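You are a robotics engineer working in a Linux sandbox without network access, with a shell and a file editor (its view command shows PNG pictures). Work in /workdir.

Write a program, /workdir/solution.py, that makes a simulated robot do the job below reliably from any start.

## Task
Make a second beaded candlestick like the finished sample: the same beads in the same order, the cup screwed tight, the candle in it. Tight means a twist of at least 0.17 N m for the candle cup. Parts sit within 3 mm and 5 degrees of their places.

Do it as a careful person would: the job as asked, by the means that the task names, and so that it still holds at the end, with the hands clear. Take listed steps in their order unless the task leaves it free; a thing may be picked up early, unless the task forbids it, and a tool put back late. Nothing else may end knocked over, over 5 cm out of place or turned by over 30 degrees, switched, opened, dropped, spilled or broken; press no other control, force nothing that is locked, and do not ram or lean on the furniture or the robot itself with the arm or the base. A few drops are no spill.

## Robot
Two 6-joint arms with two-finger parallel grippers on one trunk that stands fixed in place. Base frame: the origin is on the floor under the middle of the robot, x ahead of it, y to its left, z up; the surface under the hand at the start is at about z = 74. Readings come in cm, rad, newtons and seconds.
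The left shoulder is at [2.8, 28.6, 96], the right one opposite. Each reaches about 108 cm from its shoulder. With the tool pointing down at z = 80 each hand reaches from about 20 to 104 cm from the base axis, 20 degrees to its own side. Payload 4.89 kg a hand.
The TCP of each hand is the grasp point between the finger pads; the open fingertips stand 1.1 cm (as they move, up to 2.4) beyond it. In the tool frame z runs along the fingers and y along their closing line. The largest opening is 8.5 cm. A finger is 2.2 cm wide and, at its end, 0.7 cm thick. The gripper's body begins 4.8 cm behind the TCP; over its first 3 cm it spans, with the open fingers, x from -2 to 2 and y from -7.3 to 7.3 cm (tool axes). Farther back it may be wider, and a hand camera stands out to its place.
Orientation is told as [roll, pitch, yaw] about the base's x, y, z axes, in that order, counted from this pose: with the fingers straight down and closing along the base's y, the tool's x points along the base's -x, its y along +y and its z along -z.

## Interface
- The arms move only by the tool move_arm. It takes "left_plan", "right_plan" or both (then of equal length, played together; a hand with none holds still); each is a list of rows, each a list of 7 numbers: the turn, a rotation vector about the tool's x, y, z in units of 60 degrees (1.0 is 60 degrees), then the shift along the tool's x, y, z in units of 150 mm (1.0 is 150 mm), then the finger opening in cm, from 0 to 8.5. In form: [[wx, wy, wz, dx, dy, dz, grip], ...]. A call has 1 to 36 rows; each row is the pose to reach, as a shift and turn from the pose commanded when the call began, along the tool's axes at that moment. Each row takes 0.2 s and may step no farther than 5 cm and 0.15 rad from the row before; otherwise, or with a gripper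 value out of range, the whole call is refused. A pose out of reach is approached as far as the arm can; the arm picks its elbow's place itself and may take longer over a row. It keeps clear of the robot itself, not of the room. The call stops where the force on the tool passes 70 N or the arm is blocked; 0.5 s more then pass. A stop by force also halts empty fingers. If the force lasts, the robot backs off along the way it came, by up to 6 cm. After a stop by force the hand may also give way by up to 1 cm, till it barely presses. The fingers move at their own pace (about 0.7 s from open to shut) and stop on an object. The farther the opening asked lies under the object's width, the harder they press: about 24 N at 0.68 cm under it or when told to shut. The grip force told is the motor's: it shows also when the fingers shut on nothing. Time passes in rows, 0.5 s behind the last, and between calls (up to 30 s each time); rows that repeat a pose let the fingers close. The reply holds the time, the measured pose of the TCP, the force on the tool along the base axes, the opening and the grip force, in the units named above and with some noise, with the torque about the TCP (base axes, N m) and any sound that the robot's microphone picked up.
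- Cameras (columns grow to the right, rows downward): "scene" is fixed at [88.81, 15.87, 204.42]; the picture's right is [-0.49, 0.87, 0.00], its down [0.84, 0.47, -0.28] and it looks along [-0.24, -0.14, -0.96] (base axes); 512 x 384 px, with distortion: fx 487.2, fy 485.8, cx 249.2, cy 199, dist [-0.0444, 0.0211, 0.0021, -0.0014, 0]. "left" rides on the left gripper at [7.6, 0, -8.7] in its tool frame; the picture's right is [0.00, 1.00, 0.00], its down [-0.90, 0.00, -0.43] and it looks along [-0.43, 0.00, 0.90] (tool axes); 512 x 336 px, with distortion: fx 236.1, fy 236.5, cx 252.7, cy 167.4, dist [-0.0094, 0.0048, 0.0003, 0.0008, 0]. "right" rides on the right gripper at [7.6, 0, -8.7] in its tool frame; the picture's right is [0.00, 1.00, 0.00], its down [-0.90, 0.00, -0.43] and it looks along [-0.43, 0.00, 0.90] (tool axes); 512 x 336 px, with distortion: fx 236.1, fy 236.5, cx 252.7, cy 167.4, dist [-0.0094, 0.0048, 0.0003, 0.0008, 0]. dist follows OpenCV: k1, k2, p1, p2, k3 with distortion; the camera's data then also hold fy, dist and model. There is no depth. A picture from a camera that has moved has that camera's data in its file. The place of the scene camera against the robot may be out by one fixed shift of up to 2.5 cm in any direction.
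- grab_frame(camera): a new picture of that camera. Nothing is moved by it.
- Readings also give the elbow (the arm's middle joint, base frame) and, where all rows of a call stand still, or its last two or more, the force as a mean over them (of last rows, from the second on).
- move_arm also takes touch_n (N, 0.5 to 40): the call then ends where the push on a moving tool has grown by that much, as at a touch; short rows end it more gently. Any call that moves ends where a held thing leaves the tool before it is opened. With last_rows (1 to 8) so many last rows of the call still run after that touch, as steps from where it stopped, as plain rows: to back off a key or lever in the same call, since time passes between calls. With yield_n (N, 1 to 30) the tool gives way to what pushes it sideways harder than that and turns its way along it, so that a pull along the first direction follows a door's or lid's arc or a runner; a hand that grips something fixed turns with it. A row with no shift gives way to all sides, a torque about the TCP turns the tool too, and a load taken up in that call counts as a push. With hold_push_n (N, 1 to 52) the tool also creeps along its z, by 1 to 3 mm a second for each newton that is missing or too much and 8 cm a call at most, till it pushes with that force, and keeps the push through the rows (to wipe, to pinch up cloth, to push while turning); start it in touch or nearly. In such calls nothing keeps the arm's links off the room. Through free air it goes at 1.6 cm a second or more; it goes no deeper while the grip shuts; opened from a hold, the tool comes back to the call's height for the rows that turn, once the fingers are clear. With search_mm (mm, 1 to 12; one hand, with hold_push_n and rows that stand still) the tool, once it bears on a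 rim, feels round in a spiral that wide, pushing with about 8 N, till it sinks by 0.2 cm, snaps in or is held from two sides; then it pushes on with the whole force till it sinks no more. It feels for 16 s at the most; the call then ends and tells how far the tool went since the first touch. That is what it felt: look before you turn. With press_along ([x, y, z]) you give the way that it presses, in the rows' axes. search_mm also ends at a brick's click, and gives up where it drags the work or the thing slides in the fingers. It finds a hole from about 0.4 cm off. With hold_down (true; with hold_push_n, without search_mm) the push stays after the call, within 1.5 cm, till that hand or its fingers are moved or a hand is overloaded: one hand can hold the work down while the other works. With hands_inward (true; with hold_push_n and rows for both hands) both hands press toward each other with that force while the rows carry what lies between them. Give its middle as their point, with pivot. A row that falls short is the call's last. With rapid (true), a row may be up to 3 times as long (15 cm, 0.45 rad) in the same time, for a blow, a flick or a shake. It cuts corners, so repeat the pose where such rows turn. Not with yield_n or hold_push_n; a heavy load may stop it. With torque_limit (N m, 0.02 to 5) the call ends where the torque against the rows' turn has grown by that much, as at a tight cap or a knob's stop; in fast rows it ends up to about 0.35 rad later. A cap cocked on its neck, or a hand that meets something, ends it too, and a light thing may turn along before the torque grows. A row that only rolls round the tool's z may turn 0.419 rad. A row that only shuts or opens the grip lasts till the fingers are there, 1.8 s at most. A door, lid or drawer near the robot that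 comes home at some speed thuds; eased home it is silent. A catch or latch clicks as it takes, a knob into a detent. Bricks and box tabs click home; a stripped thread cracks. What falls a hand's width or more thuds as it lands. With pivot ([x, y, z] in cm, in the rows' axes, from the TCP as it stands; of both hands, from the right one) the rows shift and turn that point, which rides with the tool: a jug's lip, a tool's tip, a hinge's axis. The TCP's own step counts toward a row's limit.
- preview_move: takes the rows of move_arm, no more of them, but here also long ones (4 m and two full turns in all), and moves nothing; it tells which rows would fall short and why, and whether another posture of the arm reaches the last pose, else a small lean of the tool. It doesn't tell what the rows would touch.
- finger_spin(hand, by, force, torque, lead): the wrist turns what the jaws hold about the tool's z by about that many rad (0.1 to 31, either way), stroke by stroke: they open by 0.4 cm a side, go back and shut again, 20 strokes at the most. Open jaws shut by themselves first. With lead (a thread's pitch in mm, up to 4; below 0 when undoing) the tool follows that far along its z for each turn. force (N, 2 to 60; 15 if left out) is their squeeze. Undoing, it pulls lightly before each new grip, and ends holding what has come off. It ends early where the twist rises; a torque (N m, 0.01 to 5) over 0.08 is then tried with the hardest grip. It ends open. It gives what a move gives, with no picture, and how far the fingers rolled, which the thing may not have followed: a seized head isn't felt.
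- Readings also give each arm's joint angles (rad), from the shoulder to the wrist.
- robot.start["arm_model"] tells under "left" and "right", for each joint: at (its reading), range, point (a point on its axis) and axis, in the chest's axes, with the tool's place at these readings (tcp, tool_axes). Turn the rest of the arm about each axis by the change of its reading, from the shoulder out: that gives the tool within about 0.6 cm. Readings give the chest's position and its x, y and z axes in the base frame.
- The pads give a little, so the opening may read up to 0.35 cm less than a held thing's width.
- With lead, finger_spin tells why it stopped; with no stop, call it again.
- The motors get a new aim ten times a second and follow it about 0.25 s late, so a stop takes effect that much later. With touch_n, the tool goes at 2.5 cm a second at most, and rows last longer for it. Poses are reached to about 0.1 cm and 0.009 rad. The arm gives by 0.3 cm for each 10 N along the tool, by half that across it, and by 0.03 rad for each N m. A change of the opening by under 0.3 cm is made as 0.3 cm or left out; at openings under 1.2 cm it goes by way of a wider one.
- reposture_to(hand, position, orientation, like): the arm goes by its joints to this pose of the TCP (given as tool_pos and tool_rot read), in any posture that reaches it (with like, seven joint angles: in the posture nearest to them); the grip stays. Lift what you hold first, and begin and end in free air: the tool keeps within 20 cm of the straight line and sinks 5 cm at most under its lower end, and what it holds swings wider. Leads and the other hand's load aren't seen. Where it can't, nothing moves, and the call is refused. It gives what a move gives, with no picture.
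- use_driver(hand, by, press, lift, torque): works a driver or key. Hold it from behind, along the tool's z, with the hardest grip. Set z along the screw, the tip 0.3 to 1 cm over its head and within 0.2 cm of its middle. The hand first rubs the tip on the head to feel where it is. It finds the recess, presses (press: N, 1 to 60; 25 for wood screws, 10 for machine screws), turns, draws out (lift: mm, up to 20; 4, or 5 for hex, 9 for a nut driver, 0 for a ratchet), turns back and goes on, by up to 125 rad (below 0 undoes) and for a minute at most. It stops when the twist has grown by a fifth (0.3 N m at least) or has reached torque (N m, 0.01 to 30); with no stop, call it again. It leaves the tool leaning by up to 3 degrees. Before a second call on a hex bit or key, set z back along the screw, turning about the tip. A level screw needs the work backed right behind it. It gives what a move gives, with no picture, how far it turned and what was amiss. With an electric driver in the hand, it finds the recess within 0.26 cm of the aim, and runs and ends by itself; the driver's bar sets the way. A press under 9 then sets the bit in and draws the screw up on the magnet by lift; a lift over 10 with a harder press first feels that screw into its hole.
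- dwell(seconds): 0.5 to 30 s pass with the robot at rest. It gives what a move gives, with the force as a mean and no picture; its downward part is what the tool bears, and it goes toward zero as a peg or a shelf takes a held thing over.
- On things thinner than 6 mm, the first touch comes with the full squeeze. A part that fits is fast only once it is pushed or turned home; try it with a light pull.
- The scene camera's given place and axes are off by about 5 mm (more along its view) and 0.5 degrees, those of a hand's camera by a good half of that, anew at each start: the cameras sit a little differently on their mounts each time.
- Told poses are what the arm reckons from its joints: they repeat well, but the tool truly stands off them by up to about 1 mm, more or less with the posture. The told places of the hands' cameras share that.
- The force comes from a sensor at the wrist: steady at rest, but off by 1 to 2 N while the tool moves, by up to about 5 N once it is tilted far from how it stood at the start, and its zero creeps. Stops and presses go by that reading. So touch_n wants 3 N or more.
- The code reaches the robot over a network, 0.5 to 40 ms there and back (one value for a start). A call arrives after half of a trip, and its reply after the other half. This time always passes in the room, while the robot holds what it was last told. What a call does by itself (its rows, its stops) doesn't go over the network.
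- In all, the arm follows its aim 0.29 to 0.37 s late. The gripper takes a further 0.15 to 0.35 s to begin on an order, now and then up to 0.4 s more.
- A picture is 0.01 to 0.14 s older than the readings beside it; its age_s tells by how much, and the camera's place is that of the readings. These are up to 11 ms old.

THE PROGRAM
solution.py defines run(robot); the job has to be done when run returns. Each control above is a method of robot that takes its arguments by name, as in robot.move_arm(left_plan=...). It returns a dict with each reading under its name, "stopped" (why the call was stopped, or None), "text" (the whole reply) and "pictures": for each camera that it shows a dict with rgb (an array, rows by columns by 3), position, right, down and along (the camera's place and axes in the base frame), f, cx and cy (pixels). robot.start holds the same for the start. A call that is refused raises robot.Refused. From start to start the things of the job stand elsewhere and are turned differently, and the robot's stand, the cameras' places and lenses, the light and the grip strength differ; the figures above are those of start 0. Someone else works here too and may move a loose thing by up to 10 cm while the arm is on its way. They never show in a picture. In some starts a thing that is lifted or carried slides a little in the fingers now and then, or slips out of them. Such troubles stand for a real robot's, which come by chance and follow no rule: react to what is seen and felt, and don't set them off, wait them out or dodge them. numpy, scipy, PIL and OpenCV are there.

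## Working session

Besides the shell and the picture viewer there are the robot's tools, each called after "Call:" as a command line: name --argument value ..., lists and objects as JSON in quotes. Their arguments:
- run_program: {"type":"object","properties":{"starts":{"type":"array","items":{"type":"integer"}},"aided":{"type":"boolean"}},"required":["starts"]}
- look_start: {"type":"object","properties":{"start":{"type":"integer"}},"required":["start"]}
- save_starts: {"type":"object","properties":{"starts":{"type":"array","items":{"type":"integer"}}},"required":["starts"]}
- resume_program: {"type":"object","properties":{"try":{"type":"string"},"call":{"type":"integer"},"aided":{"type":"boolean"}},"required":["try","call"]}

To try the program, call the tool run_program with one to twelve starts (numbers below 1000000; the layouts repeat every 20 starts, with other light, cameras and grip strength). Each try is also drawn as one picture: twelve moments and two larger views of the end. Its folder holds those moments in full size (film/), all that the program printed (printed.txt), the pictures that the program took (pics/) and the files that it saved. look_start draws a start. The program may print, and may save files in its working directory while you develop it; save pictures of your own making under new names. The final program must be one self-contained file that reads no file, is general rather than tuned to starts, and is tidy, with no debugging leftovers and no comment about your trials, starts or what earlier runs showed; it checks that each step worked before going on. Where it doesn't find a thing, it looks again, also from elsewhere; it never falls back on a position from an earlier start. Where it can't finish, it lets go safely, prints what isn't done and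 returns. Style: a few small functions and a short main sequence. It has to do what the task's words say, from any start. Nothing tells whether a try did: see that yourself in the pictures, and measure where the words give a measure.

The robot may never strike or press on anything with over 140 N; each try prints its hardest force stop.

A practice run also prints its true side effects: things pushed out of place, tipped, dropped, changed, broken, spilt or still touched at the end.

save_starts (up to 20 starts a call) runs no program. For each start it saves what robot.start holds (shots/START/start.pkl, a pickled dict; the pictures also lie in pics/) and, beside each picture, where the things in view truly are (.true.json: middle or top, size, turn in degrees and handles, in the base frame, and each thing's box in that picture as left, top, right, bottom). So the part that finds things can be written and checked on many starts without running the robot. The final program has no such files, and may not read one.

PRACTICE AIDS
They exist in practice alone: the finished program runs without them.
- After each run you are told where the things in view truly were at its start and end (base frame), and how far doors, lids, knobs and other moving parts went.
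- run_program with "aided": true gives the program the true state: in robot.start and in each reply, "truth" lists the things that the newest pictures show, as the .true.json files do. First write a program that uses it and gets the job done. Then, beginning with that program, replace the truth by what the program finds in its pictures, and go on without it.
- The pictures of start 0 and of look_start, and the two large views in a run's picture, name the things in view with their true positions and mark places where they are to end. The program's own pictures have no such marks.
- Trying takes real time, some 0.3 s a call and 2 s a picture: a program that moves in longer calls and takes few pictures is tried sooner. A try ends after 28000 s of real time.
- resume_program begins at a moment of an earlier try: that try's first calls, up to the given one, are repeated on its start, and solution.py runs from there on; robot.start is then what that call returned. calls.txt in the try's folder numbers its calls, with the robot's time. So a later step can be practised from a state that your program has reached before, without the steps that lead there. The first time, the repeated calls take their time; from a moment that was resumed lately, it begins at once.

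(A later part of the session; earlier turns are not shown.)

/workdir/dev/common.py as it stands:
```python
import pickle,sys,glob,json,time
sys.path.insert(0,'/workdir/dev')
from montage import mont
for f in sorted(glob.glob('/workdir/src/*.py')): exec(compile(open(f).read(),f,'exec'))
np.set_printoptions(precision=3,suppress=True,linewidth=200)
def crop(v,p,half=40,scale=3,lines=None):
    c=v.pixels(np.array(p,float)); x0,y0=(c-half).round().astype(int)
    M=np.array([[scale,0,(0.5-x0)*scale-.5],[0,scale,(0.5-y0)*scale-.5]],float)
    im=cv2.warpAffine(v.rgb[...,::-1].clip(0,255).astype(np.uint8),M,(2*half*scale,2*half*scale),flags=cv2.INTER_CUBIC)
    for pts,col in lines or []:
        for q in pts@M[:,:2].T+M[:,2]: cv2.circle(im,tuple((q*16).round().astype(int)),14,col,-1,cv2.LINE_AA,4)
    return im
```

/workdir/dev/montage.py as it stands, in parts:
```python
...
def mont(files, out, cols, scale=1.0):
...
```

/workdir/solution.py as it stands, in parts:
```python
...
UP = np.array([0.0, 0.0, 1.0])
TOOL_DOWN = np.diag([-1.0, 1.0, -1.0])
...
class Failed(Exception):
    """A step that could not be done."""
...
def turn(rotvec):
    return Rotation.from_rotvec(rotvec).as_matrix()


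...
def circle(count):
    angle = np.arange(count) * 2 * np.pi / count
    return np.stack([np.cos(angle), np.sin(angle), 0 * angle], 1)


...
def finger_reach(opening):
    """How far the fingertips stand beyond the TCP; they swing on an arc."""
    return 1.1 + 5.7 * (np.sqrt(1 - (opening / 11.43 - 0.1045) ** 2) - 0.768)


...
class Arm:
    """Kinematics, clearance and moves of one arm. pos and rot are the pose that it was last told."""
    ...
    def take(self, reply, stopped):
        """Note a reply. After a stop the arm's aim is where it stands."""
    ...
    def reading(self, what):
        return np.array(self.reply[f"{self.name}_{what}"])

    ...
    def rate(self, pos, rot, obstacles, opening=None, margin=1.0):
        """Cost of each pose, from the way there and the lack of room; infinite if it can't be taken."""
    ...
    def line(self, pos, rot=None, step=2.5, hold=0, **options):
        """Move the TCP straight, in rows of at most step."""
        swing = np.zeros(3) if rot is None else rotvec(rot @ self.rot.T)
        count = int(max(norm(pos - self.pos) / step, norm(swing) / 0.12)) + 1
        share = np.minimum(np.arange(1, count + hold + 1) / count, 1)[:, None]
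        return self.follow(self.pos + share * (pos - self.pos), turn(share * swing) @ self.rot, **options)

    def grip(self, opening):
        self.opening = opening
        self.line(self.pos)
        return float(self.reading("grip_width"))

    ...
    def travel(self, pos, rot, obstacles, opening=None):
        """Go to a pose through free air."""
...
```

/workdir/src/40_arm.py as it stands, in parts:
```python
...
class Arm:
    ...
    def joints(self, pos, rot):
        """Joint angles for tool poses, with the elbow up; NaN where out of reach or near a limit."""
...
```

```bash
cd /workdir && cat dev/montage.py && ls runs/006_start143 runs/006_start143/pics | head -60 && python3 -c "
import pickle,json
s=pickle.load(open('shots/0/start.pkl','rb'))
print(s.keys())
print({k:(v if k!='rgb' else v.shape) for k,v in s['pictures']['left'].items()})
print(s['text'][:1500])
"; ls shots/0/pics; cat shots/0/pics/*scene.true.json | head -c 5000
```

```text
import cv2, numpy as np, sys
def mont(files, out, cols, scale=1.0):
    ims=[cv2.imread(f) if isinstance(f,str) else f for f in files]
    ims=[cv2.resize(i,None,fx=scale,fy=scale,interpolation=cv2.INTER_CUBIC) for i in ims]
    h=max(i.shape[0] for i in ims); w=max(i.shape[1] for i in ims)
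    rows=(len(ims)+cols-1)//cols
    M=np.zeros((rows*h,cols*w,3),np.uint8)
    for k,i in enumerate(ims):
        r,c=divmod(k,cols); M[r*h:r*h+i.shape[0],c*w:c*w+i.shape[1]]=i
    cv2.imwrite(out,M)
if __name__=='__main__':
    mont(sys.argv[4:],sys.argv[1],int(sys.argv[2]),float(sys.argv[3]))
runs/006_start143:
calls.txt
film
film.png
log.pkl
pics
printed.txt
solution.py

runs/006_start143/pics:
000_left.json
000_left.png
000_right.json
000_right.png
000_scene.json
000_scene.png
004_scene.json
004_scene.png
006_left.json
006_left.png
009_left.json
009_left.png
011_left.json
011_left.png
014_left.json
014_left.png
016_left.json
016_left.png
019_left.json
019_left.png
021_left.json
021_left.png
024_left.json
024_left.png
026_left.json
026_left.png
029_left.json
029_left.png
031_left.json
031_left.png
033_left.json
033_left.png
036_left.json
036_left.png
038_left.json
038_left.png
040_left.json
040_left.png
043_left.json
043_left.png
047_right.json
047_right.png
050_right.json
050_right.png
052_right.json
052_right.png
055_right.json
055_right.png
057_right.json
057_right.png
dict_keys(['stopped', 'text', 'clock', 'left_tool_pos', 'left_tool_rot', 'left_force', 'left_torque', 'left_grip_width', 'left_grasp_force', 'left_joint angles', 'left_elbow', 'right_tool_pos', 'right_tool_rot', 'right_force', 'right_torque', 'right_grip_width', 'right_grasp_force', 'right_joint angles', 'right_elbow', 'chest position', 'chest axes', 'pictures', 'arm_model'])
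{'position': array([ 56.49,  14.13, 114.42]), 'right': array([ 1.1e-03,  1.0e+00, -3.0e-04]), 'down': array([ 9.027e-01, -8.000e-04,  4.302e-01]), 'along': array([ 4.302e-01, -7.000e-04, -9.027e-01]), 'f': 236.1, 'cx': 252.7, 'cy': 167.4, 'fy': 236.5, 'dist': array([-0.0094,  0.0048,  0.0003,  0.0008,  0.    ]), 'model': 'radial', 'age_s': 0.105, 'rgb': (336, 512, 3)}
clock: 0.0
left_tool_pos: [64.08, 14.13, 105.72]
left_tool_rot: [0.0, 0.0, 0.0]
left_force: [0.0, 0.0, 0.0]
left_torque: [0.0, 0.0, 0.0]
left_grip_width: 8.51
left_grasp_force: 0.0
left_joint angles: [0.237, 0.342, 0.0, 1.384, 1.726, 1.571, 0.237]
left_elbow: [19.7, 38.0, 136.01]
right_tool_pos: [51.57, -33.75, 106.65]
right_tool_rot: [0.0, 0.0, 0.0]
right_force: [0.0, 0.0, 0.0]
right_torque: [0.0, 0.0, 0.0]
right_grip_width: 8.51
right_grasp_force: 0.1
right_joint angles: [-0.115, -0.098, 0.0, 1.859, 1.761, 1.571, -0.113]
right_elbow: [1.9, -40.79, 138.29]
chest position: [0.0, 0.0, 96.0]
chest axes: [[1.0, -0.0002, 0.0], [0.0002, 1.0, 0.0], [0.0, 0.0, 1.0]]
000_left.json
000_left.png
000_left.true.json
000_right.json
000_right.png
000_right.true.json
000_scene.json
000_scene.png
000_scene.true.json
{"time_s": 0.0, "things": [{"name": "bare candlestick foot", "centre": [63.4, -6.4, 83.3], "size": [10.2, 10.2, 18.6], "yaw": 100.0, "tilt": 0, "foot_top_z": [74.0, 92.6], "box": [202, 199, 240, 236]}, {"name": "black disc bead", "centre": [52.6, -14.0, 75.2], "size": [3.8, 3.8, 1.3], "yaw": 26.0, "tilt": 0, "foot_top_z": [74.6, 75.9], "box": [211, 165, 225, 179]}, {"name": "teal round bead", "centre": [91.7, 12.8, 75.2], "size": [2.9, 2.9, 2.5], "yaw": 23.0, "tilt": 0, "foot_top_z": [74.0, 76.5], "box": [225, 341, 236, 354]}, {"name": "small yellow bead", "centre": [71.8, 8.2, 75.5], "size": [2.3, 2.3, 1.9], "yaw":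 -50.0, "tilt": 0, "foot_top_z": [74.6, 76.5], "box": [248, 266, 257, 274]}, {"name": "white barrel bead", "centre": [54.7, -32.1, 75.3], "size": [2.4, 2.4, 2.6], "yaw": -136.0, "tilt": 0, "foot_top_z": [74.0, 76.6], "box": [154, 144, 163, 153]}, {"name": "pink disc bead", "centre": [85.0, 15.6, 75.0], "size": [3.8, 3.8, 1.3], "yaw": -110.0, "tilt": 14, "foot_top_z": [73.7, 76.2], "box": [246, 322, 260, 338]}, {"name": "purple round bead", "centre": [48.2, -11.3, 75.8], "size": [2.9, 2.9, 2.5], "yaw": 45.0, "tilt": 0, "foot_top_z": [74.6, 77.1], "box": [229, 157, 239, 168]}, {"name": "small orange bead", "centre": [84.4, -5.3, 74.9], "size": [2.3, 2.3, 1.9], "yaw": 149.0, "tilt": 180, "foot_top_z": [74.0, 75.9], "box": [180, 283, 189, 291]}, {"name": "white disc bead", "centre": [76.2, 20.7, 75.2], "size": [3.8, 3.8, 1.3], "yaw": -136.0, "tilt": 0, "foot_top_z": [74.6, 75.9], "box": [280, 302, 294, 317]}, {"name": "candle", "centre": [53.0, -26.2, 78.9], "size": [2.1, 2.1, 8.7], "yaw": 45.0, "tilt": 0, "foot_top_z": [74.6, 83.3], "box": [173, 141, 183, 156]}, {"name": "candle cup", "centre": [65.0, -25.4, 75.8], "size": [3.8, 3.8, 3.6], "yaw": -117.0, "tilt": 102, "foot_top_z": [72.8, 78.7], "box": [151, 182, 166, 197]}, {"name": "finished sample candlestick", "centre": [69.2, -31.8, 88.0], "size": [10.2, 10.2, 28.0], "yaw": -148.0, "tilt": 0, "foot_top_z": [74.0, 102.0], "box": [101, 154, 151, 210]}, {"name": "red round bead", "centre": [76.3, 7.0, 75.8], "size": [2.9, 2.9, 2.5], "yaw": 45.0, "tilt": 0, "foot_top_z": [74.6, 77.1], "box": [235, 277, 246, 289]}, {"name": "small green bead", "centre": [48.0, -21.3, 75.5], "size": [2.3, 2.3, 1.9], "yaw": 45.0, "tilt": 0, "foot_top_z": [74.6, 76.5], "box": [200, 142, 208, 151]}, {"name": "beige bead board", "centre": [78.8,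 9.5, 74.6], "size": [15.0, 22.0, 1.3], "yaw": -135.0, "tilt": 0, "foot_top_z": [74.0, 75.3], "box": [196, 258, 289, 337]}, {"name": "grey bead board", "centre": [50.6, -18.8, 75.0], "size": [15.0, 22.0, 2.0], "yaw": -135.0, "tilt": 0, "foot_top_z": [74.0, 76.0], "box": [163, 127, 251, 194]}]}
```

View /workdir/start0/pics/000_scene.png

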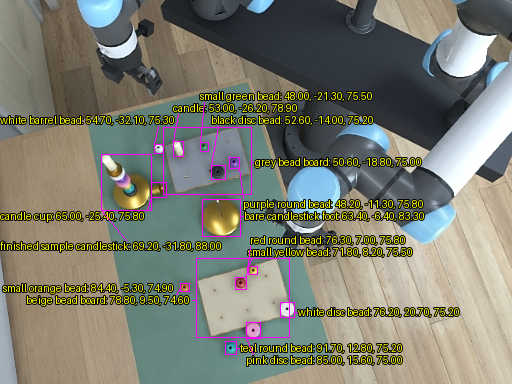

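```bash
cd /workdir && cat > dev/t2.py <<'EOF'
from common import *
L=pickle.load(open('runs/006_start143/log.pkl','rb'))
print([(i,l['tag'],l['cam']) for i,l in enumerate(L)])
sel=[l for l in L if l['tag'] in('survey','sample')]+[L[2],L[5],L[7],L[8],L[-4]]
mont([np.ascontiguousarray(l['pic']['rgb'][...,::-1]) for l in sel],'view/a.png',3)
EOF
python3 dev/t2.py
```

```text
[(0, 'scene', 'scene'), (1, 'survey', 'left'), (2, 'foot', 'left'), (3, 'foot', 'left'), (4, 'foot', 'left'), (5, 'foot', 'left'), (6, 'foot', 'left'), (7, 'teal round bead', 'left'), (8, 'teal round bead', 'left'), (9, 'small yellow bead', 'left'), (10, 'small yellow bead', 'left'), (11, 'pink disc bead', 'left'), (12, 'pink disc bead', 'left'), (13, 'small orange bead', 'left'), (14, 'small orange bead', 'left'), (15, 'white disc bead', 'left'), (16, 'white disc bead', 'left'), (17, 'survey', 'right'), (18, 'foot', 'right'), (19, 'foot', 'right'), (20, 'foot', 'right'), (21, 'foot', 'right'), (22, 'foot', 'right'), (23, 'black disc bead', 'right'), (24, 'black disc bead', 'right'), (25, 'white barrel bead', 'right'), (26, 'white barrel bead', 'right'), (27, 'purple round bead', 'right'), (28, 'purple round bead', 'right'), (29, 'candle cup', 'right'), (30, 'candle cup', 'right'), (31, 'candle cup', 'right'), (32, 'candle', 'right'), (33, 'candle', 'right'), (34, 'candle', 'right'), (35, 'sample', 'right'), (36, 'sample', 'right')]
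```

View /workdir/view/a.png

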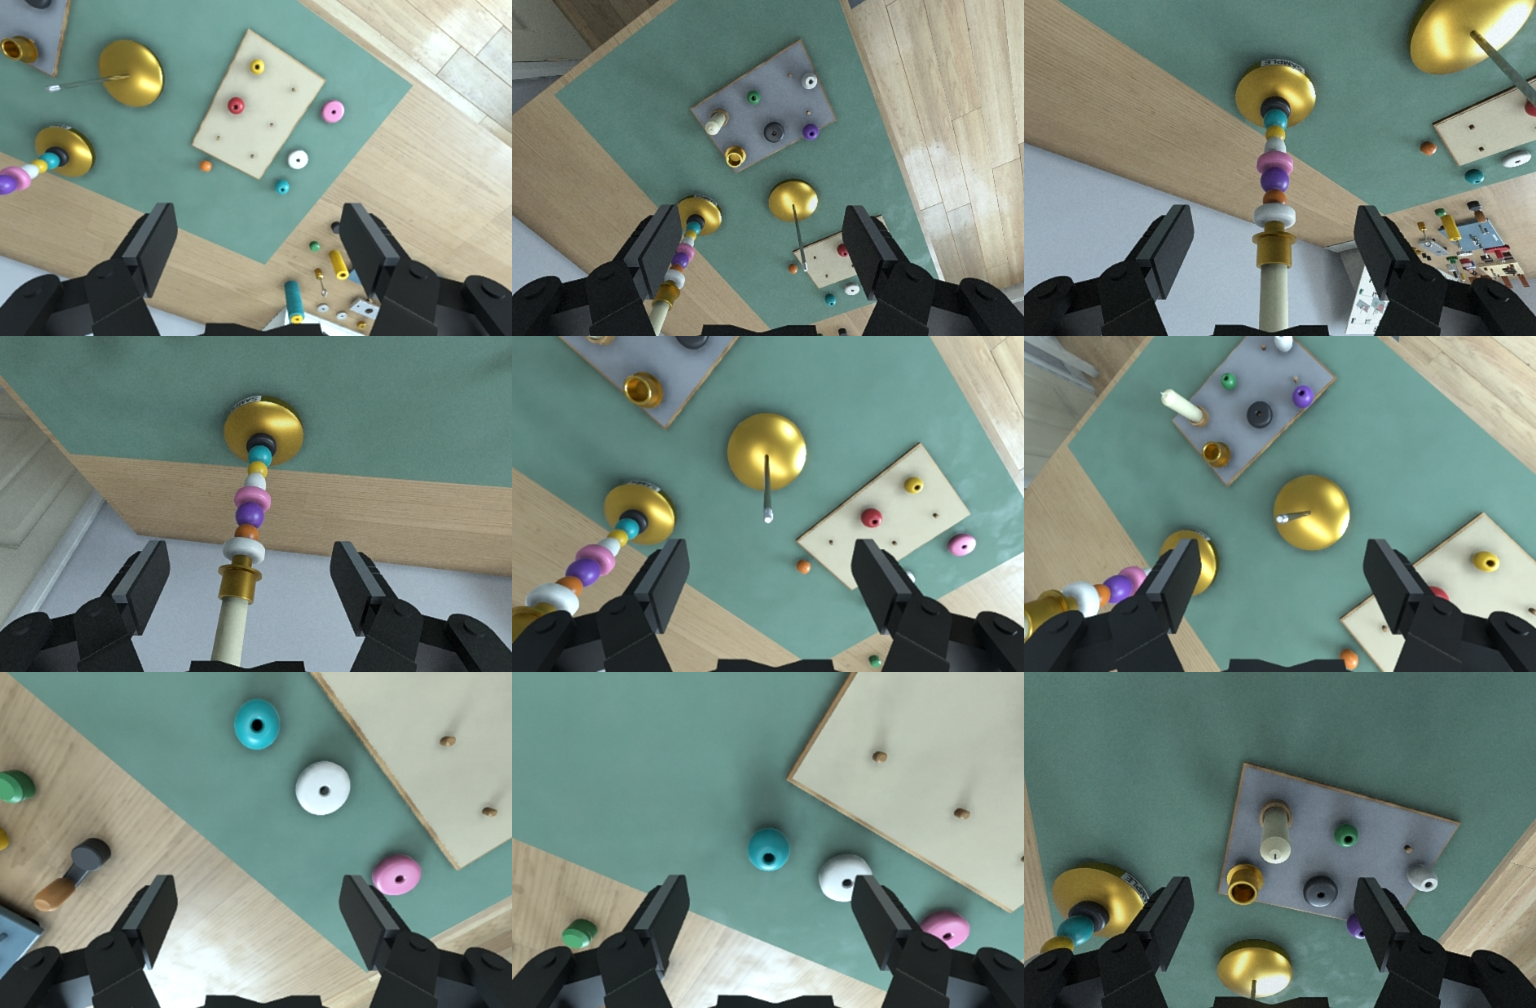

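```bash
cd /workdir && cat > dev/aided1.py <<'EOF'
import pickle
ORDER=['black disc bead','teal round bead','small yellow bead','white barrel bead','pink disc bead','purple round bead','small orange bead','white disc bead','candle cup']
YAWS=np.array([turn(UP*np.radians(y))@TOOL_DOWN for y in range(0,360,10)])
def run(robot):
    A={n:Arm(robot,n) for n in('left','right')}; log=[]; out=open('notes.txt','w')
    T={t['name']:t for t in robot.start['truth']}
    def say(*a): print(*a,file=out,flush=True)
    def obst(skip=()):
        o=[]
        for n,t in T.items():
            x,y,z=t['centre']
            if 'board' in n or n in skip: continue
            if 'candlestick' in n: o+=[(x,y,5.1,76.4),(x,y,1.9,t['foot_top_z'][1])]
            else: o.append((x,y,t['size'][0]/2,z+t['size'][2]/2))
        return np.array(o)
    def snap(a,tag,name=None):
        r=robot.grab_frame(camera=a.name)
        for t in r['truth']: T[t['name']]=t
        log.append(dict(tag=tag,name=name,cam=a.name,pic=dict(r['pictures'][a.name]),truth=r['truth'],pose=a.measured,w=float(a.reading('grip_width'))))
    foot=lambda:np.array(T['bare candlestick foot']['centre'])
    def park(a):
        az=np.arctan2(*(foot()-a.base)[1::-1])+a.side*np.radians(50)
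        a.travel(a.base+[44*np.cos(az),44*np.sin(az),16],turn(UP*az)@TOOL_DOWN,obst())
    park(A['left']); park(A['right'])
    r=robot.grab_frame(camera='scene')
    for t in r['truth']: T[t['name']]=t
    last=None
    try:
      for m in ORDER:
        for attempt in range(4):
            t=T[m]; D,_,H=t['size']; c=np.array(t['centre']); cup=m=='candle cup'
            if cup: D=2.9
            w=D+1.1 if not cup else 4.6
            tipz=max(c[2]-H/2+.2,c[2]-.6) if not cup else c[2]
            p=np.array([c[0],c[1],tipz+finger_reach(D)])
            cost={n:a.rate(np.tile(p,(36,1)),YAWS,obst([m]),w,0.1)+a.rate(np.tile(foot()+[0,0,14],(36,1)),YAWS,obst([m]),w,0.1) for n,a in A.items()}
            n=min(cost,key=lambda n:cost[n].min()); a=A[n]; R=YAWS[np.argsort(cost[n])[attempt*3]]
            if last is not None and last is not a: park(last)
            last=a
            a.travel(p+R@[-7.6,0,-6],R,obst(),w); snap(a,'top',m)
            a.travel(p+UP*4,R,obst(),w); snap(a,'pre',m)
            if norm(np.array(T[m]['centre'])-c)>.15: say(m,'moved'); continue
            a.line(p+UP*1.8); ok=a.line(p,step=.4,touch_n=6,hold=1)
            g=a.grip(0); snap(a,'gripped',m); a.line(a.pos+UP*5,hold=2); snap(a,'lifted',m)
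            say(m,n,'down',ok,'width',g)
            if abs(a.reading('grip_width')-D)>.4: a.grip(w); continue
            off=R.T@(c-p)
            cst=a.rate(np.tile(foot()+[0,0,16],(36,1)),YAWS,obst([m]),D,0.5); R=YAWS[np.argmin(cst)]
            a.load=np.array([[*off,1.9]])
            def at(gap): return foot()+UP*(9.25+H/2+gap)-R@off
            a.travel(at(3)+R@[-7.6,0,0],R,obst([m])); snap(a,'rodtop',m)
            a.travel(at(3),R,obst([m])); snap(a,'rod',m)
            a.load=np.zeros((0,4))
            if abs(a.reading('grip_width')-D)>.4: say('lost'); a.grip(w); continue
            done=False
            for d in [np.zeros(3)]+list(.15*circle(6))+list(.3*circle(10)):
                a.line(at(.4)+d,hold=1); ok=a.line(at(-.45 if cup else -1)+d,step=.15,touch_n=4,hold=1)
                depth=(at(0)-a.measured[0])[2]
                say('  try',d.round(2),ok,round(depth,2),a.reading('force'),a.reading('torque'))
                if ok or depth>.38: done=True; break
                a.line(a.pos+UP*.6)
            if not done: raise Failed('no insertion')
            snap(a,'on',m)
            if cup:
                for k in range(3):
                    r=robot.finger_spin(hand=n,by=31 if k==0 else 12,force=15,torque=0.07,lead=1.0); a.take(r,True); say(r['text']); snap(a,'spun',m)
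                    if 'twist' in r['text'] or r['stopped']: break
            else:
                ok=a.line(a.pos-UP*min(4.5,18.55-2.35-sum(T[k]['size'][2] for k in ORDER[:ORDER.index(m)+1])+H-1.3),step=1,touch_n=6,hold=1)
                say('  lower',ok,a.reading('force')); a.grip(w); say('  heard',a.reply.get('heard'))
                a.line(at(3),hold=2); snap(a,'after',m)
            break
    except Failed as e: print(e)
    pickle.dump(log,open('log.pkl','wb'))
EOF
cat src/*.py dev/aided1.py > solution.py
```

```text
(no output)
```

Call:
run_program --starts '[24,28,29,36]' --aided true

```text
start 24: the program ran to its end; ended at 19 s after 13 calls; force stops 0; side effects: stick bead1 is still touched; picture: runs/007_start24/film.png
truly, at the start (base frame, cm): bare candlestick foot middle [60.7, 19.0, 83.3], turned -3.0 degrees; black disc bead middle [59.5, 2.8, 75.2], turned -159.0 degrees; teal round bead middle [83.4, 32.9, 75.8], turned -19.0 degrees; small yellow bead middle [69.2, 33.1, 75.5], turned 59.0 degrees; white barrel bead middle [41.8, -3.0, 75.3], turned -61.0 degrees; pink disc bead middle [83.9, 42.0, 74.6], turned 176.0 degrees; purple round bead middle [50.7, 10.0, 75.8], turned 41.0 degrees; small orange bead middle [79.8, 20.8, 75.5], turned 84.0 degrees; white disc bead middle [74.3, 31.5, 75.2], turned -122.0 degrees; candle middle [54.4, -5.3, 78.9], turned 41.0 degrees; candle cup middle [46.4, 15.0, 75.8], turned -41.0 degrees; finished sample candlestick middle [77.3, -7.8, 88.0], turned -117.0 degrees; small green bead middle [49.8, 0.0, 75.5], turned 41.0 degrees; grey bead board middle [52.6, 2.3, 75.0], turned -139.0 degrees; red round bead middle [77.0, 26.5, 75.8], turned 48.0 degrees; beige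 bead board middle [79.5, 29.2, 74.6], turned -132.0 degrees
truly, at the end (base frame, cm): bare candlestick foot middle [60.7, 19.0, 83.3], turned -3.0 degrees; black disc bead middle [59.5, 2.8, 80.3], turned -160.0 degrees; teal round bead middle [83.4, 32.9, 75.8], turned -19.0 degrees; small yellow bead middle [69.2, 33.1, 75.5], turned 59.0 degrees; white barrel bead middle [41.8, -3.0, 75.3], turned -61.0 degrees; pink disc bead middle [83.9, 42.0, 74.6], turned 176.0 degrees; purple round bead middle [50.7, 10.0, 75.8], turned 41.0 degrees; small orange bead middle [79.8, 20.8, 75.5], turned 84.0 degrees; white disc bead middle [74.3, 31.5, 75.2], turned -122.0 degrees; candle middle [54.4, -5.3, 78.9], turned 41.0 degrees; candle cup middle [46.4, 15.0, 75.8], turned -41.0 degrees; grey bead board middle [52.6, 2.3, 75.0], turned -139.0 degrees; small green bead middle [49.8, 0.0, 75.5], turned 41.0 degrees; finished sample candlestick middle [77.3, -7.8, 88.0], turned -117.0 degrees; red round bead middle [77.0, 26.5, 75.8], turned 48.0 degrees; beige bead board middle [79.5, 29.2, 74.6], turned -132.0 degrees
a pose is out of the right arm's reach

start 28: the program ran to its end; ended at 339 s after 192 calls; force stops 0; side effects: none; picture: runs/007_start28/film.png
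truly, at the start (base frame, cm): bare candlestick foot middle [47.4, 36.1, 83.3], turned -84.0 degrees; black disc bead middle [42.0, 22.3, 75.2], turned 120.0 degrees; teal round bead middle [35.5, 59.7, 75.8], turned 37.0 degrees; small yellow bead middle [31.7, 67.1, 74.9], turned -55.0 degrees; white barrel bead middle [59.7, 17.7, 75.3], turned -124.0 degrees; pink disc bead middle [47.0, 59.6, 75.2], turned -157.0 degrees; purple round bead middle [37.0, 21.1, 75.8], turned 90.0 degrees; small orange bead middle [33.6, 51.1, 75.5], turned 0.0 degrees; white disc bead middle [46.7, 69.1, 74.6], turned -102.0 degrees; candle middle [51.0, 13.9, 78.9], turned 90.0 degrees; candle cup middle [53.8, 23.5, 76.4], turned 166.0 degrees; small green bead middle [44.0, 13.9, 75.5], turned 90.0 degrees; grey bead board middle [44.0, 17.5, 75.0], turned -90.0 degrees; finished sample candlestick middle [69.5, 29.5, 88.0], turned -101.0 degrees
truly, at the end (base frame, cm): bare candlestick foot middle [47.4, 36.1, 83.3], turned -85.0 degrees; black disc bead middle [47.4, 36.0, 77.0], turned 122.0 degrees; teal round bead middle [47.4, 36.1, 78.9], turned 45.0 degrees; small yellow bead middle [47.4, 36.1, 81.1], turned -108.0 degrees; pink disc bead middle [47.5, 36.1, 85.3], turned -166.0 degrees; purple round bead middle [47.4, 36.0, 87.2], turned 87.0 degrees; white disc bead middle [47.4, 36.1, 91.0], turned -103.0 degrees; candle middle [51.0, 13.9, 78.9], turned 90.0 degrees; candle cup middle [47.4, 36.1, 93.5], turned 166.0 degrees; red round bead middle [44.3, 53.3, 75.8], turned 92.0 degrees; finished sample candlestick middle [69.5, 29.5, 88.0], turned -101.0 degrees; grey bead board middle [44.0, 17.5, 75.0], turned -90.0 degrees; beige bead board middle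 [44.2, 56.9, 74.6], turned -88.0 degrees; small green bead middle [44.0, 13.9, 75.5], turned 90.0 degrees

start 29: the program ran to its end; ended at 19 s after 13 calls; force stops 0; side effects: stick bead1 is still touched; picture: runs/007_start29/film.png
truly, at the start (base frame, cm): bare candlestick foot middle [70.1, 7.0, 83.3], turned -74.0 degrees; black disc bead middle [58.8, -3.2, 75.2], turned 37.0 degrees; teal round bead middle [85.6, 31.2, 75.2], turned -138.0 degrees; small yellow bead middle [74.9, 22.5, 75.5], turned 45.0 degrees; white barrel bead middle [52.5, -20.9, 75.3], turned 168.0 degrees; pink disc bead middle [87.0, 11.7, 75.2], turned -144.0 degrees; purple round bead middle [51.1, 1.5, 75.8], turned 46.0 degrees; small orange bead middle [82.4, 36.1, 74.9], turned 107.0 degrees; white disc bead middle [90.7, 28.0, 74.6], turned 81.0 degrees; candle middle [56.2, -13.5, 78.9], turned 46.0 degrees; candle cup middle [66.1, -8.2, 76.4], turned -118.0 degrees; finished sample candlestick middle [79.4, -18.2, 88.0], turned -149.0 degrees; small green bead middle [51.1, -8.6, 75.5], turned 46.0 degrees; grey bead board middle [53.6, -6.0, 75.0], turned -134.0 degrees; red round bead middle [79.8, 17.6, 75.8], turned 45.0 degrees; beige bead board middle [82.4, 20.1, 74.6], turned -135.0 degrees
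truly, at the end (base frame, cm): bare candlestick foot middle [70.1, 7.0, 83.3], turned -74.0 degrees; black disc bead middle [58.8, -3.2, 80.2], turned 37.0 degrees; teal round bead middle [85.6, 31.2, 75.2], turned -138.0 degrees; small yellow bead middle [74.9, 22.5, 75.5], turned 45.0 degrees; white barrel bead middle [52.5, -20.9, 75.3], turned 168.0 degrees; pink disc bead middle [87.0, 11.7, 75.2], turned -144.0 degrees; purple round bead middle [51.1, 1.5, 75.8], turned 46.0 degrees; small orange bead middle [82.4, 36.1, 74.9], turned 107.0 degrees; white disc bead middle [90.7, 28.0, 74.6], turned 81.0 degrees; candle middle [56.2, -13.5, 78.9], turned 46.0 degrees; candle cup middle [66.1, -8.2, 76.4], turned -118.0 degrees; grey bead board middle [53.6, -6.0, 75.0], turned -134.0 degrees; small green bead middle [51.1, -8.6, 75.5], turned 46.0 degrees; finished sample candlestick middle [79.4, -18.2, 88.0], turned -149.0 degrees; red round bead middle [79.8, 17.6, 75.8], turned 45.0 degrees; beige bead board middle [82.4, 20.1, 74.6], turned -135.0 degrees
a pose is out of the right arm's reach

start 36: the program ran to its end; ended at 22 s after 13 calls; force stops 0; side effects: stick bead1 is still touched; picture: runs/007_start36/film.png
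truly, at the start (base frame, cm): bare candlestick foot middle [75.9, -1.2, 83.3], turned -90.0 degrees; black disc bead middle [60.3, -8.7, 75.2], turned 45.0 degrees; teal round bead middle [92.8, 9.5, 75.8], turned -27.0 degrees; small yellow bead middle [80.2, 11.8, 75.5], turned 76.0 degrees; white barrel bead middle [50.9, -10.7, 75.9], turned -22.0 degrees; pink disc bead middle [88.7, 29.4, 74.6], turned -164.0 degrees; purple round bead middle [56.9, -4.3, 75.8], turned -70.0 degrees; small orange bead middle [90.9, 4.8, 75.5], turned 46.0 degrees; white disc bead middle [82.5, 18.0, 75.2], turned -95.0 degrees; candle middle [60.1, -18.7, 78.9], turned 45.0 degrees; candle cup middle [70.3, -13.4, 76.4], turned 169.0 degrees; small green bead middle [55.2, -13.8, 75.5], turned 45.0 degrees; finished sample candlestick middle [78.3, -22.5, 88.0], turned -105.0 degrees; grey bead board middle [57.7, -11.2, 75.0], turned -135.0 degrees; red round bead middle [85.8, 9.6, 75.8], turned 46.0 degrees; beige bead board middle [88.3, 12.2, 74.6], turned -134.0 degrees
truly, at the end (base frame, cm): bare candlestick foot middle [75.9, -1.2, 83.3], turned -90.0 degrees; black disc bead middle [60.3, -8.7, 80.3], turned 45.0 degrees; teal round bead middle [92.8, 9.5, 75.8], turned -27.0 degrees; small yellow bead middle [80.2, 11.8, 75.5], turned 76.0 degrees; white barrel bead middle [50.9, -10.7, 75.9], turned -22.0 degrees; pink disc bead middle [88.7, 29.4, 74.6], turned -164.0 degrees; purple round bead middle [56.9, -4.3, 75.8], turned -70.0 degrees; small orange bead middle [90.9, 4.8, 75.5], turned 46.0 degrees; white disc bead middle [82.5, 18.0, 75.2], turned -95.0 degrees; candle middle [60.1, -18.7, 78.9], turned 45.0 degrees; candle cup middle [70.3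, -13.4, 76.4], turned 169.0 degrees; grey bead board middle [57.7, -11.2, 75.0], turned -135.0 degrees; small green bead middle [55.2, -13.8, 75.5], turned 45.0 degrees; finished sample candlestick middle [78.3, -22.5, 88.0], turned -105.0 degrees; red round bead middle [85.8, 9.6, 75.8], turned 46.0 degrees; beige bead board middle [88.3, 12.2, 74.6], turned -134.0 degrees
a pose is out of the left arm's reach
```

```bash
cd /workdir && cat runs/007_start28/notes.txt | cut -c1-400; cat > dev/t3.py <<'EOF'
from common import *
class R: pass
for s in range(20):
    r=R(); r.start=pickle.load(open(f'shots/{s}/start.pkl','rb'))
    T={t['name']:t for t in json.load(open(f'shots/{s}/pics/000_scene.true.json'))['things']}
    f=np.array(T['bare candlestick foot']['centre']) if 'bare candlestick foot' in T else None
    if f is None: print(s,'no foot'); continue
    Y=np.array([turn(UP*np.radians(y))@TOOL_DOWN for y in range(0,360,10)])
    o=[]
    for n in('left','right'):
        a=Arm(r,n); zs=[z for z in np.arange(90,125,.5) if np.isfinite(a.joints(np.tile([f[0],f[1],z],(36,1)),Y)[:,0]).any()]
        o.append((round(norm((f-a.base)[:2]),1),max(zs) if zs else None))
    print(s,f[:2],[(float(a),b and float(b)) for a,b in o],a.base,'sample',T['finished sample candlestick']['centre'][:2])
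EOF
python3 dev/t3.py
```

```text
black disc bead left down True width 3.82
  try [0. 0. 0.] True 0.96 [-0.1  0.5  0.3] [-0.07  0.01  0.01]
  lower True [ 0.3  0.6 -0.3]
  heard thud
teal round bead left down True width 2.88
  try [0. 0. 0.] True 0.95 [0.1 1.  0.7] [-0.15  0.    0.03]
  lower True [0.1 0.3 0.3]
  heard None
small yellow bead left down True width 2.27
  try [0. 0. 0.] True 1.04 [0.5 0.5 0.6] [-0.07  0.08  0.01]
  lower True [-0.2  0.1 -0.5]
  heard None
white barrel bead left down True width 2.38
  try [0. 0. 0.] True 1.02 [0.4 0.4 0.2] [-0.05  0.05  0.02]
  lower True [-0.9  0.6 -0.1]
  heard None
pink disc bead left down True width 3.82
  try [0. 0. 0.] True 0.93 [-0.6  0.9  0.5] [-0.14 -0.07  0.02]
  lower True [0.3 0.8 0. ]
  heard None
purple round bead left down True width 2.84
  try [0. 0. 0.] True 1.03 [-0.2  0.6  0.1] [-0.07 -0.02  0.01]
  lower True [-0.3  0.3 -0.5]
  heard None
small orange bead left down True width 2.27
  try [0. 0. 0.] True 0.98 [0.2 0.1 0.4] [-0.01  0.02  0.02]
  lower True [-0.4  0.2  0.3]
  heard None
white disc bead left down True width 3.82
  try [0. 0. 0.] True 0.99 [-0.3  0.4  0.1] [-0.05 -0.03  0.02]
  lower True [0.  0.1 0. ]
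  heard None
candle cup left down True width 2.88
  try [0. 0. 0.] False 0.39 [ 2.4  0.5 -1.6] [ 0.06 -0.11  0.01]
clock: 291.8
left_tool_pos: [47.39, 36.08, 96.04]
left_tool_rot: [0.004, -0.005, -2.437]
left_force: [-0.3, 0.5, -0.2]
left_mean force: [-0.08, 0.55, -0.2]
left_torque: [-0.07, -0.02, 0.01]
left_grip_width: 4.39
left_grasp_force: 0.0
left_joint angles: [-0.187, -0.124, 0.0, 2.169, 2.042, 1.566, -2.623]
left_elbow: [1.0, 40.31, 138.19]
right_tool_pos: [49.04, -32.82, 111.97]
right_tool_rot: [0.003, 0.002, 0.209]
right_force: [-0.4, 0.9, -0.1]
right_mean force: [-0.35, 1.06, -0.13]
right_torque: [-0.14, -0.06, 0.0]
right_grip_width: 8.53
right_grasp_force: 0.1
right_joint angles: [-0.101, -0.171, 0.0, 1.784, 1.611, 1.567, -0.311]
right_elbow: [-1.1, -40.58, 137.89]
chest position: [-0.02, -0.0, 96.0]
chest axes: [[1.0, 0.0, 0.0], [0.0, 1.0, 0.0], [0.0, 0.0, 1.0]]
fingers rolled: 18.326
strokes: 7
clock: 339.1
left_tool_pos: [47.44, 36.09, 95.97]
left_tool_rot: [-0.007, 0.0, 0.183]
left_force: [0.1, 0.6, 0.5]
left_mean force: [0.05, 0.4, 0.56]
left_torque: [-0.09, 0.01, 0.01]
left_grip_width: 4.39
left_grasp_force: 0.0
left_joint angles: [-0.188, -0.124, 0.0, 2.171, 2.049, 1.564, -0.005]
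left_elbow: [1.0, 40.31, 138.19]
right_tool_pos: [49.04, -32.82, 111.97]
right_tool_rot: [0.003, 0.002, 0.209]
right_force: [-0.2, 0.6, -0.2]
right_mean force: [-0.17, 0.9, -0.26]
right_torque: [-0.12, -0.05, 0.01]
right_grip_width: 8.53
right_grasp_force: 0.1
right_joint angles: [-0.101, -0.171, 0.0, 1.784, 1.611, 1.567, -0.311]
right_elbow: [-1.1, -40.58, 137.89]
chest position: [-0.02, -0.0, 96.0]
chest axes: [[1.0, 0.0, 0.0], [0.0, 1.0, 0.0], [0.0, 0.0, 1.0]]
fingers rolled: 6.685
strokes: 5
stopped: the twist at the wrist rose to the torque asked for
0 [63.4 -6.4] [(75.1, 122.0), (67.5, 124.5)] [  6. -42.  96.] sample [69.2, -31.8]
1 [41.9 37. ] [(36.2, 124.5), (86.8, 101.0)] [  6.01 -41.99  96.01] sample [65.3, 25.7]
2 [64.5 -1.2] [(72.7, 124.5), (71.3, 124.5)] [  6.   -41.99  95.99] sample [75.8, -29.5]
3 [67.2 -1.1] [(74.9, 122.0), (73.6, 123.5)] [  6.01 -41.99  96.  ] sample [76.3, -19.9]
4 [60.7 19. ] [(59.3, 124.5), (81.9, 111.5)] [  6.   -42.01  96.01] sample [77.3, -7.8]
5 [63.3  6.3] [(67.5, 124.5), (74.9, 122.0)] [  5.99 -42.    95.99] sample [73.0, -18.1]
6 [60.9  0.9] [(68.6, 124.5), (69.7, 124.5)] [  6.02 -41.99  96.01] sample [67.3, -27.1]
7 [62.5 -1.8] [(71.5, 124.5), (69.3, 124.5)] [  6.   -41.99  96.  ] sample [75.0, -28.2]
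8 [47.4 36.1] [(41.8, 124.5), (88.4, 96.5)] [  6.02 -41.99  96.  ] sample [69.5, 29.5]
9 [70.1  7. ] [(73.0, 124.5), (80.7, 113.5)] [  6.01 -41.99  96.01] sample [79.4, -18.2]
10 [68.3 11.4] [(69.4, 124.5), (82.1, 111.0)] [  6.01 -42.01  95.99] sample [75.6, -13.9]
11 [72.   9.8] [(73.5, 124.0), (83.9, 107.5)] [  5.98 -41.98  96.03] sample [77.3, -12.2]
12 [73.4 -0.5] [(79.7, 115.5), (79.1, 116.0)] [  6.01 -42.    95.99] sample [76.1, -22.8]
13 [60.5  1. ] [(68.2, 124.5), (69.4, 124.5)] [  6.   -42.02  95.99] sample [70.2, -26.1]
14 [58.9 -4. ] [(70.1, 124.5), (65.1, 124.5)] [  6.   -42.01  96.03] sample [66.1, -31.7]
15 [63.  -8.8] [(76.4, 120.0), (66.0, 124.5)] [  6.   -42.    96.01] sample [77.9, -34.1]
16 [75.9 -1.2] [(82.2, 111.0), (80.9, 113.0)] [  6.01 -41.99  95.98] sample [78.3, -22.5]
17 [79.2  2.9] [(83.0, 109.5), (85.9, 103.5)] [  6.01 -42.01  96.  ] sample [78.9, -21.5]
18 [62.3  5.1] [(67.3, 124.5), (73.4, 124.0)] [  6.   -42.    95.99] sample [66.2, -16.8]
19 [59.3 -8.8] [(73.6, 123.5), (62.8, 124.5)] [  6.   -42.01  96.  ] sample [67.3, -35.4]
```

View /workdir/runs/007_start28/film.png

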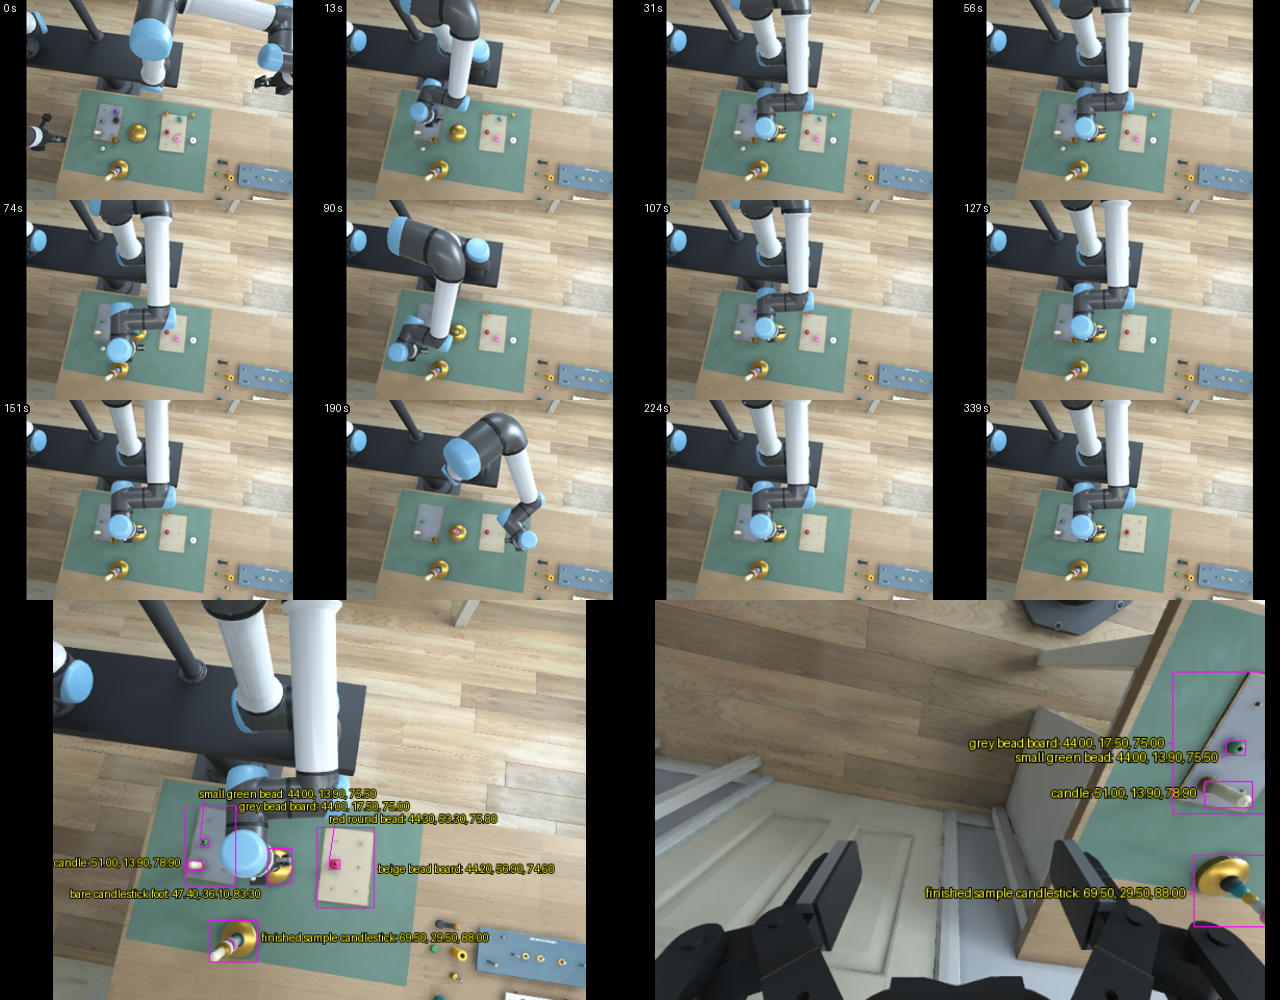

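```bash
cd /workdir && tail -8 runs/007_start28/calls.txt | cut -c1-200; cat > dev/exp.py <<'EOF'
def run(robot):
    a=Arm(robot,'left'); a.opening=4.4
    def tr():
        r=robot.grab_frame(camera='left'); T={t['name']:t for t in r['truth']}
        return [(n[:9],T[n]['centre'],T[n]['yaw'],T[n]['tilt']) for n in('bare candlestick foot','candle cup') if n in T]
    print(tr()); print(a.grip(0),a.reading('grasp_force'),a.reading('torque'),a.reading('force'))
    for k in range(12):
        a.line(a.pos,a.rot@turn(UP*(0.05 if k<6 else 0.1)),hold=2)
        print(k,a.reading('torque'),a.reading('force'),a.reading('tool_rot')[2],a.reply.get('heard'),tr() if k%3==2 else '')
        if abs(a.reading('torque')[2])>.35: break
    print(tr())
    a.grip(4.4)
    print(tr())
EOF
cat src/*.py dev/exp.py > solution.py
```

```text
185 223.2 s grab_frame
186 224.4 s move_arm
187 226.4 s move_arm
188 226.4 s grab_frame
189 291.8 s finger_spin
190 291.8 s grab_frame
191 339.1 s finger_spin
192 339.1 s grab_frame
```

Call:
resume_program --try "007_start28" --call 192 --aided true

```text
start 28: the program ran to its end; ended at 356 s after 21 calls; force stops 0; side effects: none; picture: runs/008_start28/film.png
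truly, at the start (base frame, cm): bare candlestick foot middle [47.4, 36.1, 83.3], turned -84.0 degrees; black disc bead middle [42.0, 22.3, 75.2], turned 120.0 degrees; teal round bead middle [35.5, 59.7, 75.8], turned 37.0 degrees; small yellow bead middle [31.7, 67.1, 74.9], turned -55.0 degrees; white barrel bead middle [59.7, 17.7, 75.3], turned -124.0 degrees; pink disc bead middle [47.0, 59.6, 75.2], turned -157.0 degrees; purple round bead middle [37.0, 21.1, 75.8], turned 90.0 degrees; small orange bead middle [33.6, 51.1, 75.5], turned 0.0 degrees; white disc bead middle [46.7, 69.1, 74.6], turned -102.0 degrees; candle middle [51.0, 13.9, 78.9], turned 90.0 degrees; candle cup middle [53.8, 23.5, 76.4], turned 166.0 degrees; small green bead middle [44.0, 13.9, 75.5], turned 90.0 degrees; grey bead board middle [44.0, 17.5, 75.0], turned -90.0 degrees; finished sample candlestick middle [69.5, 29.5, 88.0], turned -101.0 degrees
truly, at the end (base frame, cm): bare candlestick foot middle [47.4, 36.1, 83.3], turned -85.0 degrees; black disc bead middle [47.4, 36.0, 77.0], turned 121.0 degrees; teal round bead middle [47.4, 36.1, 78.9], turned 44.0 degrees; small yellow bead middle [47.4, 36.1, 81.1], turned -109.0 degrees; pink disc bead middle [47.5, 36.1, 85.3], turned -166.0 degrees; purple round bead middle [47.4, 36.0, 87.2], turned 86.0 degrees; white disc bead middle [47.4, 36.1, 91.0], turned -105.0 degrees; candle middle [51.0, 13.9, 78.9], turned 90.0 degrees; candle cup middle [47.4, 36.1, 93.5], turned 133.0 degrees; red round bead middle [44.3, 53.3, 75.8], turned 92.0 degrees; finished sample candlestick middle [69.5, 29.5, 88.0], turned -101.0 degrees; grey bead board middle [44.0, 17.5, 75.0], turned -90.0 degrees; beige bead board middle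 [44.2, 56.9, 74.6], turned -88.0 degrees; small green bead middle [44.0, 13.9, 75.5], turned 90.0 degrees
[('bare cand', [47.4, 36.1, 83.3], -85.0, 0), ('candle cu', [47.4, 36.1, 93.5], 166.0, 0)]
2.88 37.8 [-0.05  0.03  0.  ] [0.1 0.4 0.9]
0 [-0.01  0.    0.09] [ 0.  -0.1  0.2] 0.138 None 
1 [ 0.   -0.06  0.1 ] [-0.4 -0.3  0.4] 0.089 None 
2 [-0.02 -0.01  0.1 ] [-0.2 -0.1  0.6] 0.038 None [('bare cand', [47.4, 36.1, 83.3], -85.0, 0), ('candle cu', [47.4, 36.1, 93.5], 158.0, 0)]
3 [ 0.   -0.02  0.08] [-0.2 -0.2  0.1] -0.01 None 
4 [-0.01 -0.01  0.13] [-0.1 -0.3 -0.2] -0.061 None 
5 [-0.01  0.06  0.14] [-0.4 -0.4 -0.6] -0.11 None [('bare cand', [47.4, 36.1, 83.3], -85.0, 0), ('candle cu', [47.4, 36.1, 93.5], 150.0, 0)]
6 [0.08 0.01 0.24] [-0.2 -0.8 -0.5] -0.206 None 
7 [0.02 0.   0.25] [ 0.1 -0.1 -0.4] -0.307 None 
8 [0.02 0.01 0.3 ] [ 0.  -0.2 -0.6] -0.405 None [('bare cand', [47.4, 36.1, 83.3], -85.0, 0), ('candle cu', [47.4, 36.1, 93.5], 138.0, 0)]
9 [-0.01 -0.03  0.25] [-0.4  0.  -0.1] -0.506 None 
10 [ 0.04 -0.06  0.27] [-0.6 -0.1  0.3] -0.604 None 
11 [0.12 0.01 0.29] [-0.4 -0.9 -0.4] -0.703 None [('bare cand', [47.4, 36.1, 83.3], -85.0, 0), ('candle cu', [47.4, 36.1, 93.5], 133.0, 0)]
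[('bare cand', [47.4, 36.1, 83.3], -85.0, 0), ('candle cu', [47.4, 36.1, 93.5], 133.0, 0)]
[('bare cand', [47.4, 36.1, 83.3], -85.0, 0), ('candle cu', [47.4, 36.1, 93.5], 133.0, 0)]
```

```bash
cd /workdir && cat > dev/exp.py <<'EOF'
def run(robot):
    a=Arm(robot,'left'); a.opening=4.4
    def tr():
        r=robot.grab_frame(camera='left'); T={t['name']:t for t in r['truth']}
        return [(n[:9],T[n]['centre'],T[n]['yaw'],T[n]['tilt']) for n in('bare candlestick foot','candle cup') if n in T]
    def tq(n=6):
        z=[robot.dwell(seconds=.5)['left_torque'][2] for _ in range(n)]; return np.round([np.mean(z),np.std(z)],3)
    print(tr(),tq())
    r=robot.finger_spin(hand='left',by=3,force=15,torque=0.3,lead=1.0); a.take(r,True); print([l for l in r['text'].split('\n') if not l.startswith(('left_','right_','chest'))],tr())
    print(a.grip(0),a.reading('grasp_force'),tq())
    for k in range(6):
        a.line(a.pos,a.rot@turn(UP*0.02),hold=2)
        print(k,tq(4),a.reading('tool_rot')[2],a.reply.get('heard'),tr()[1:] if k%2 else '')
    a.grip(4.4)
    r=robot.finger_spin(hand='left',by=3,force=15,torque=0.45,lead=1.0); a.take(r,True); print([l for l in r['text'].split('\n') if not l.startswith(('left_','right_','chest'))],tr())
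EOF
cat src/*.py dev/exp.py > solution.py
```

```text
(no output)
```

Call:
resume_program --try "007_start28" --call 192 --aided true

```text
start 28: the program ran to its end; ended at 412 s after 52 calls; force stops 0; side effects: none; picture: runs/009_start28/film.png
truly, at the start (base frame, cm): bare candlestick foot middle [47.4, 36.1, 83.3], turned -84.0 degrees; black disc bead middle [42.0, 22.3, 75.2], turned 120.0 degrees; teal round bead middle [35.5, 59.7, 75.8], turned 37.0 degrees; small yellow bead middle [31.7, 67.1, 74.9], turned -55.0 degrees; white barrel bead middle [59.7, 17.7, 75.3], turned -124.0 degrees; pink disc bead middle [47.0, 59.6, 75.2], turned -157.0 degrees; purple round bead middle [37.0, 21.1, 75.8], turned 90.0 degrees; small orange bead middle [33.6, 51.1, 75.5], turned 0.0 degrees; white disc bead middle [46.7, 69.1, 74.6], turned -102.0 degrees; candle middle [51.0, 13.9, 78.9], turned 90.0 degrees; candle cup middle [53.8, 23.5, 76.4], turned 166.0 degrees; small green bead middle [44.0, 13.9, 75.5], turned 90.0 degrees; grey bead board middle [44.0, 17.5, 75.0], turned -90.0 degrees; finished sample candlestick middle [69.5, 29.5, 88.0], turned -101.0 degrees
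truly, at the end (base frame, cm): bare candlestick foot middle [47.4, 36.1, 83.3], turned -85.0 degrees; black disc bead middle [47.4, 36.0, 77.0], turned 121.0 degrees; teal round bead middle [47.4, 36.1, 78.9], turned 44.0 degrees; small yellow bead middle [47.4, 36.1, 81.1], turned -109.0 degrees; pink disc bead middle [47.5, 36.1, 85.3], turned -166.0 degrees; purple round bead middle [47.4, 36.0, 87.2], turned 86.0 degrees; white disc bead middle [47.4, 36.1, 91.0], turned -104.0 degrees; candle middle [51.0, 13.9, 78.9], turned 90.0 degrees; candle cup middle [47.4, 36.1, 93.5], turned 132.0 degrees; red round bead middle [44.3, 53.3, 75.8], turned 92.0 degrees; finished sample candlestick middle [69.5, 29.5, 88.0], turned -101.0 degrees; grey bead board middle [44.0, 17.5, 75.0], turned -90.0 degrees; beige bead board middle [44.2, 56.9, 74.6], turned -88.0 degrees; small green bead middle [44.0, 13.9, 75.5], turned 90.0 degrees
[('bare cand', [47.4, 36.1, 83.3], -85.0, 0), ('candle cu', [47.4, 36.1, 93.5], 166.0, 0)] [0.015 0.005]
['clock: 358.4', 'fingers rolled: 0.157', 'strokes: 2', 'stopped: the twist at the wrist rose to the torque asked for'] [('bare cand', [47.4, 36.1, 83.3], -85.0, 0), ('candle cu', [47.4, 36.1, 93.5], 144.0, 0)]
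2.88 38.2 [0.007 0.007]
0 [0.098 0.015] -0.255 None 
1 [0.098 0.025] -0.279 None [('candle cu', [47.4, 36.1, 93.5], 142.0, 0)]
2 [0.1   0.012] -0.295 None 
3 [0.092 0.018] -0.318 None [('candle cu', [47.4, 36.1, 93.5], 141.0, 0)]
4 [0.102 0.034] -0.333 None 
5 [0.08  0.027] -0.358 None [('candle cu', [47.4, 36.1, 93.5], 140.0, 0)]
['clock: 412.2', 'fingers rolled: 0.279', 'strokes: 2', 'stopped: the twist at the wrist rose to the torque asked for'] [('bare cand', [47.4, 36.1, 83.3], -85.0, 0), ('candle cu', [47.4, 36.1, 93.5], 132.0, 0)]
```

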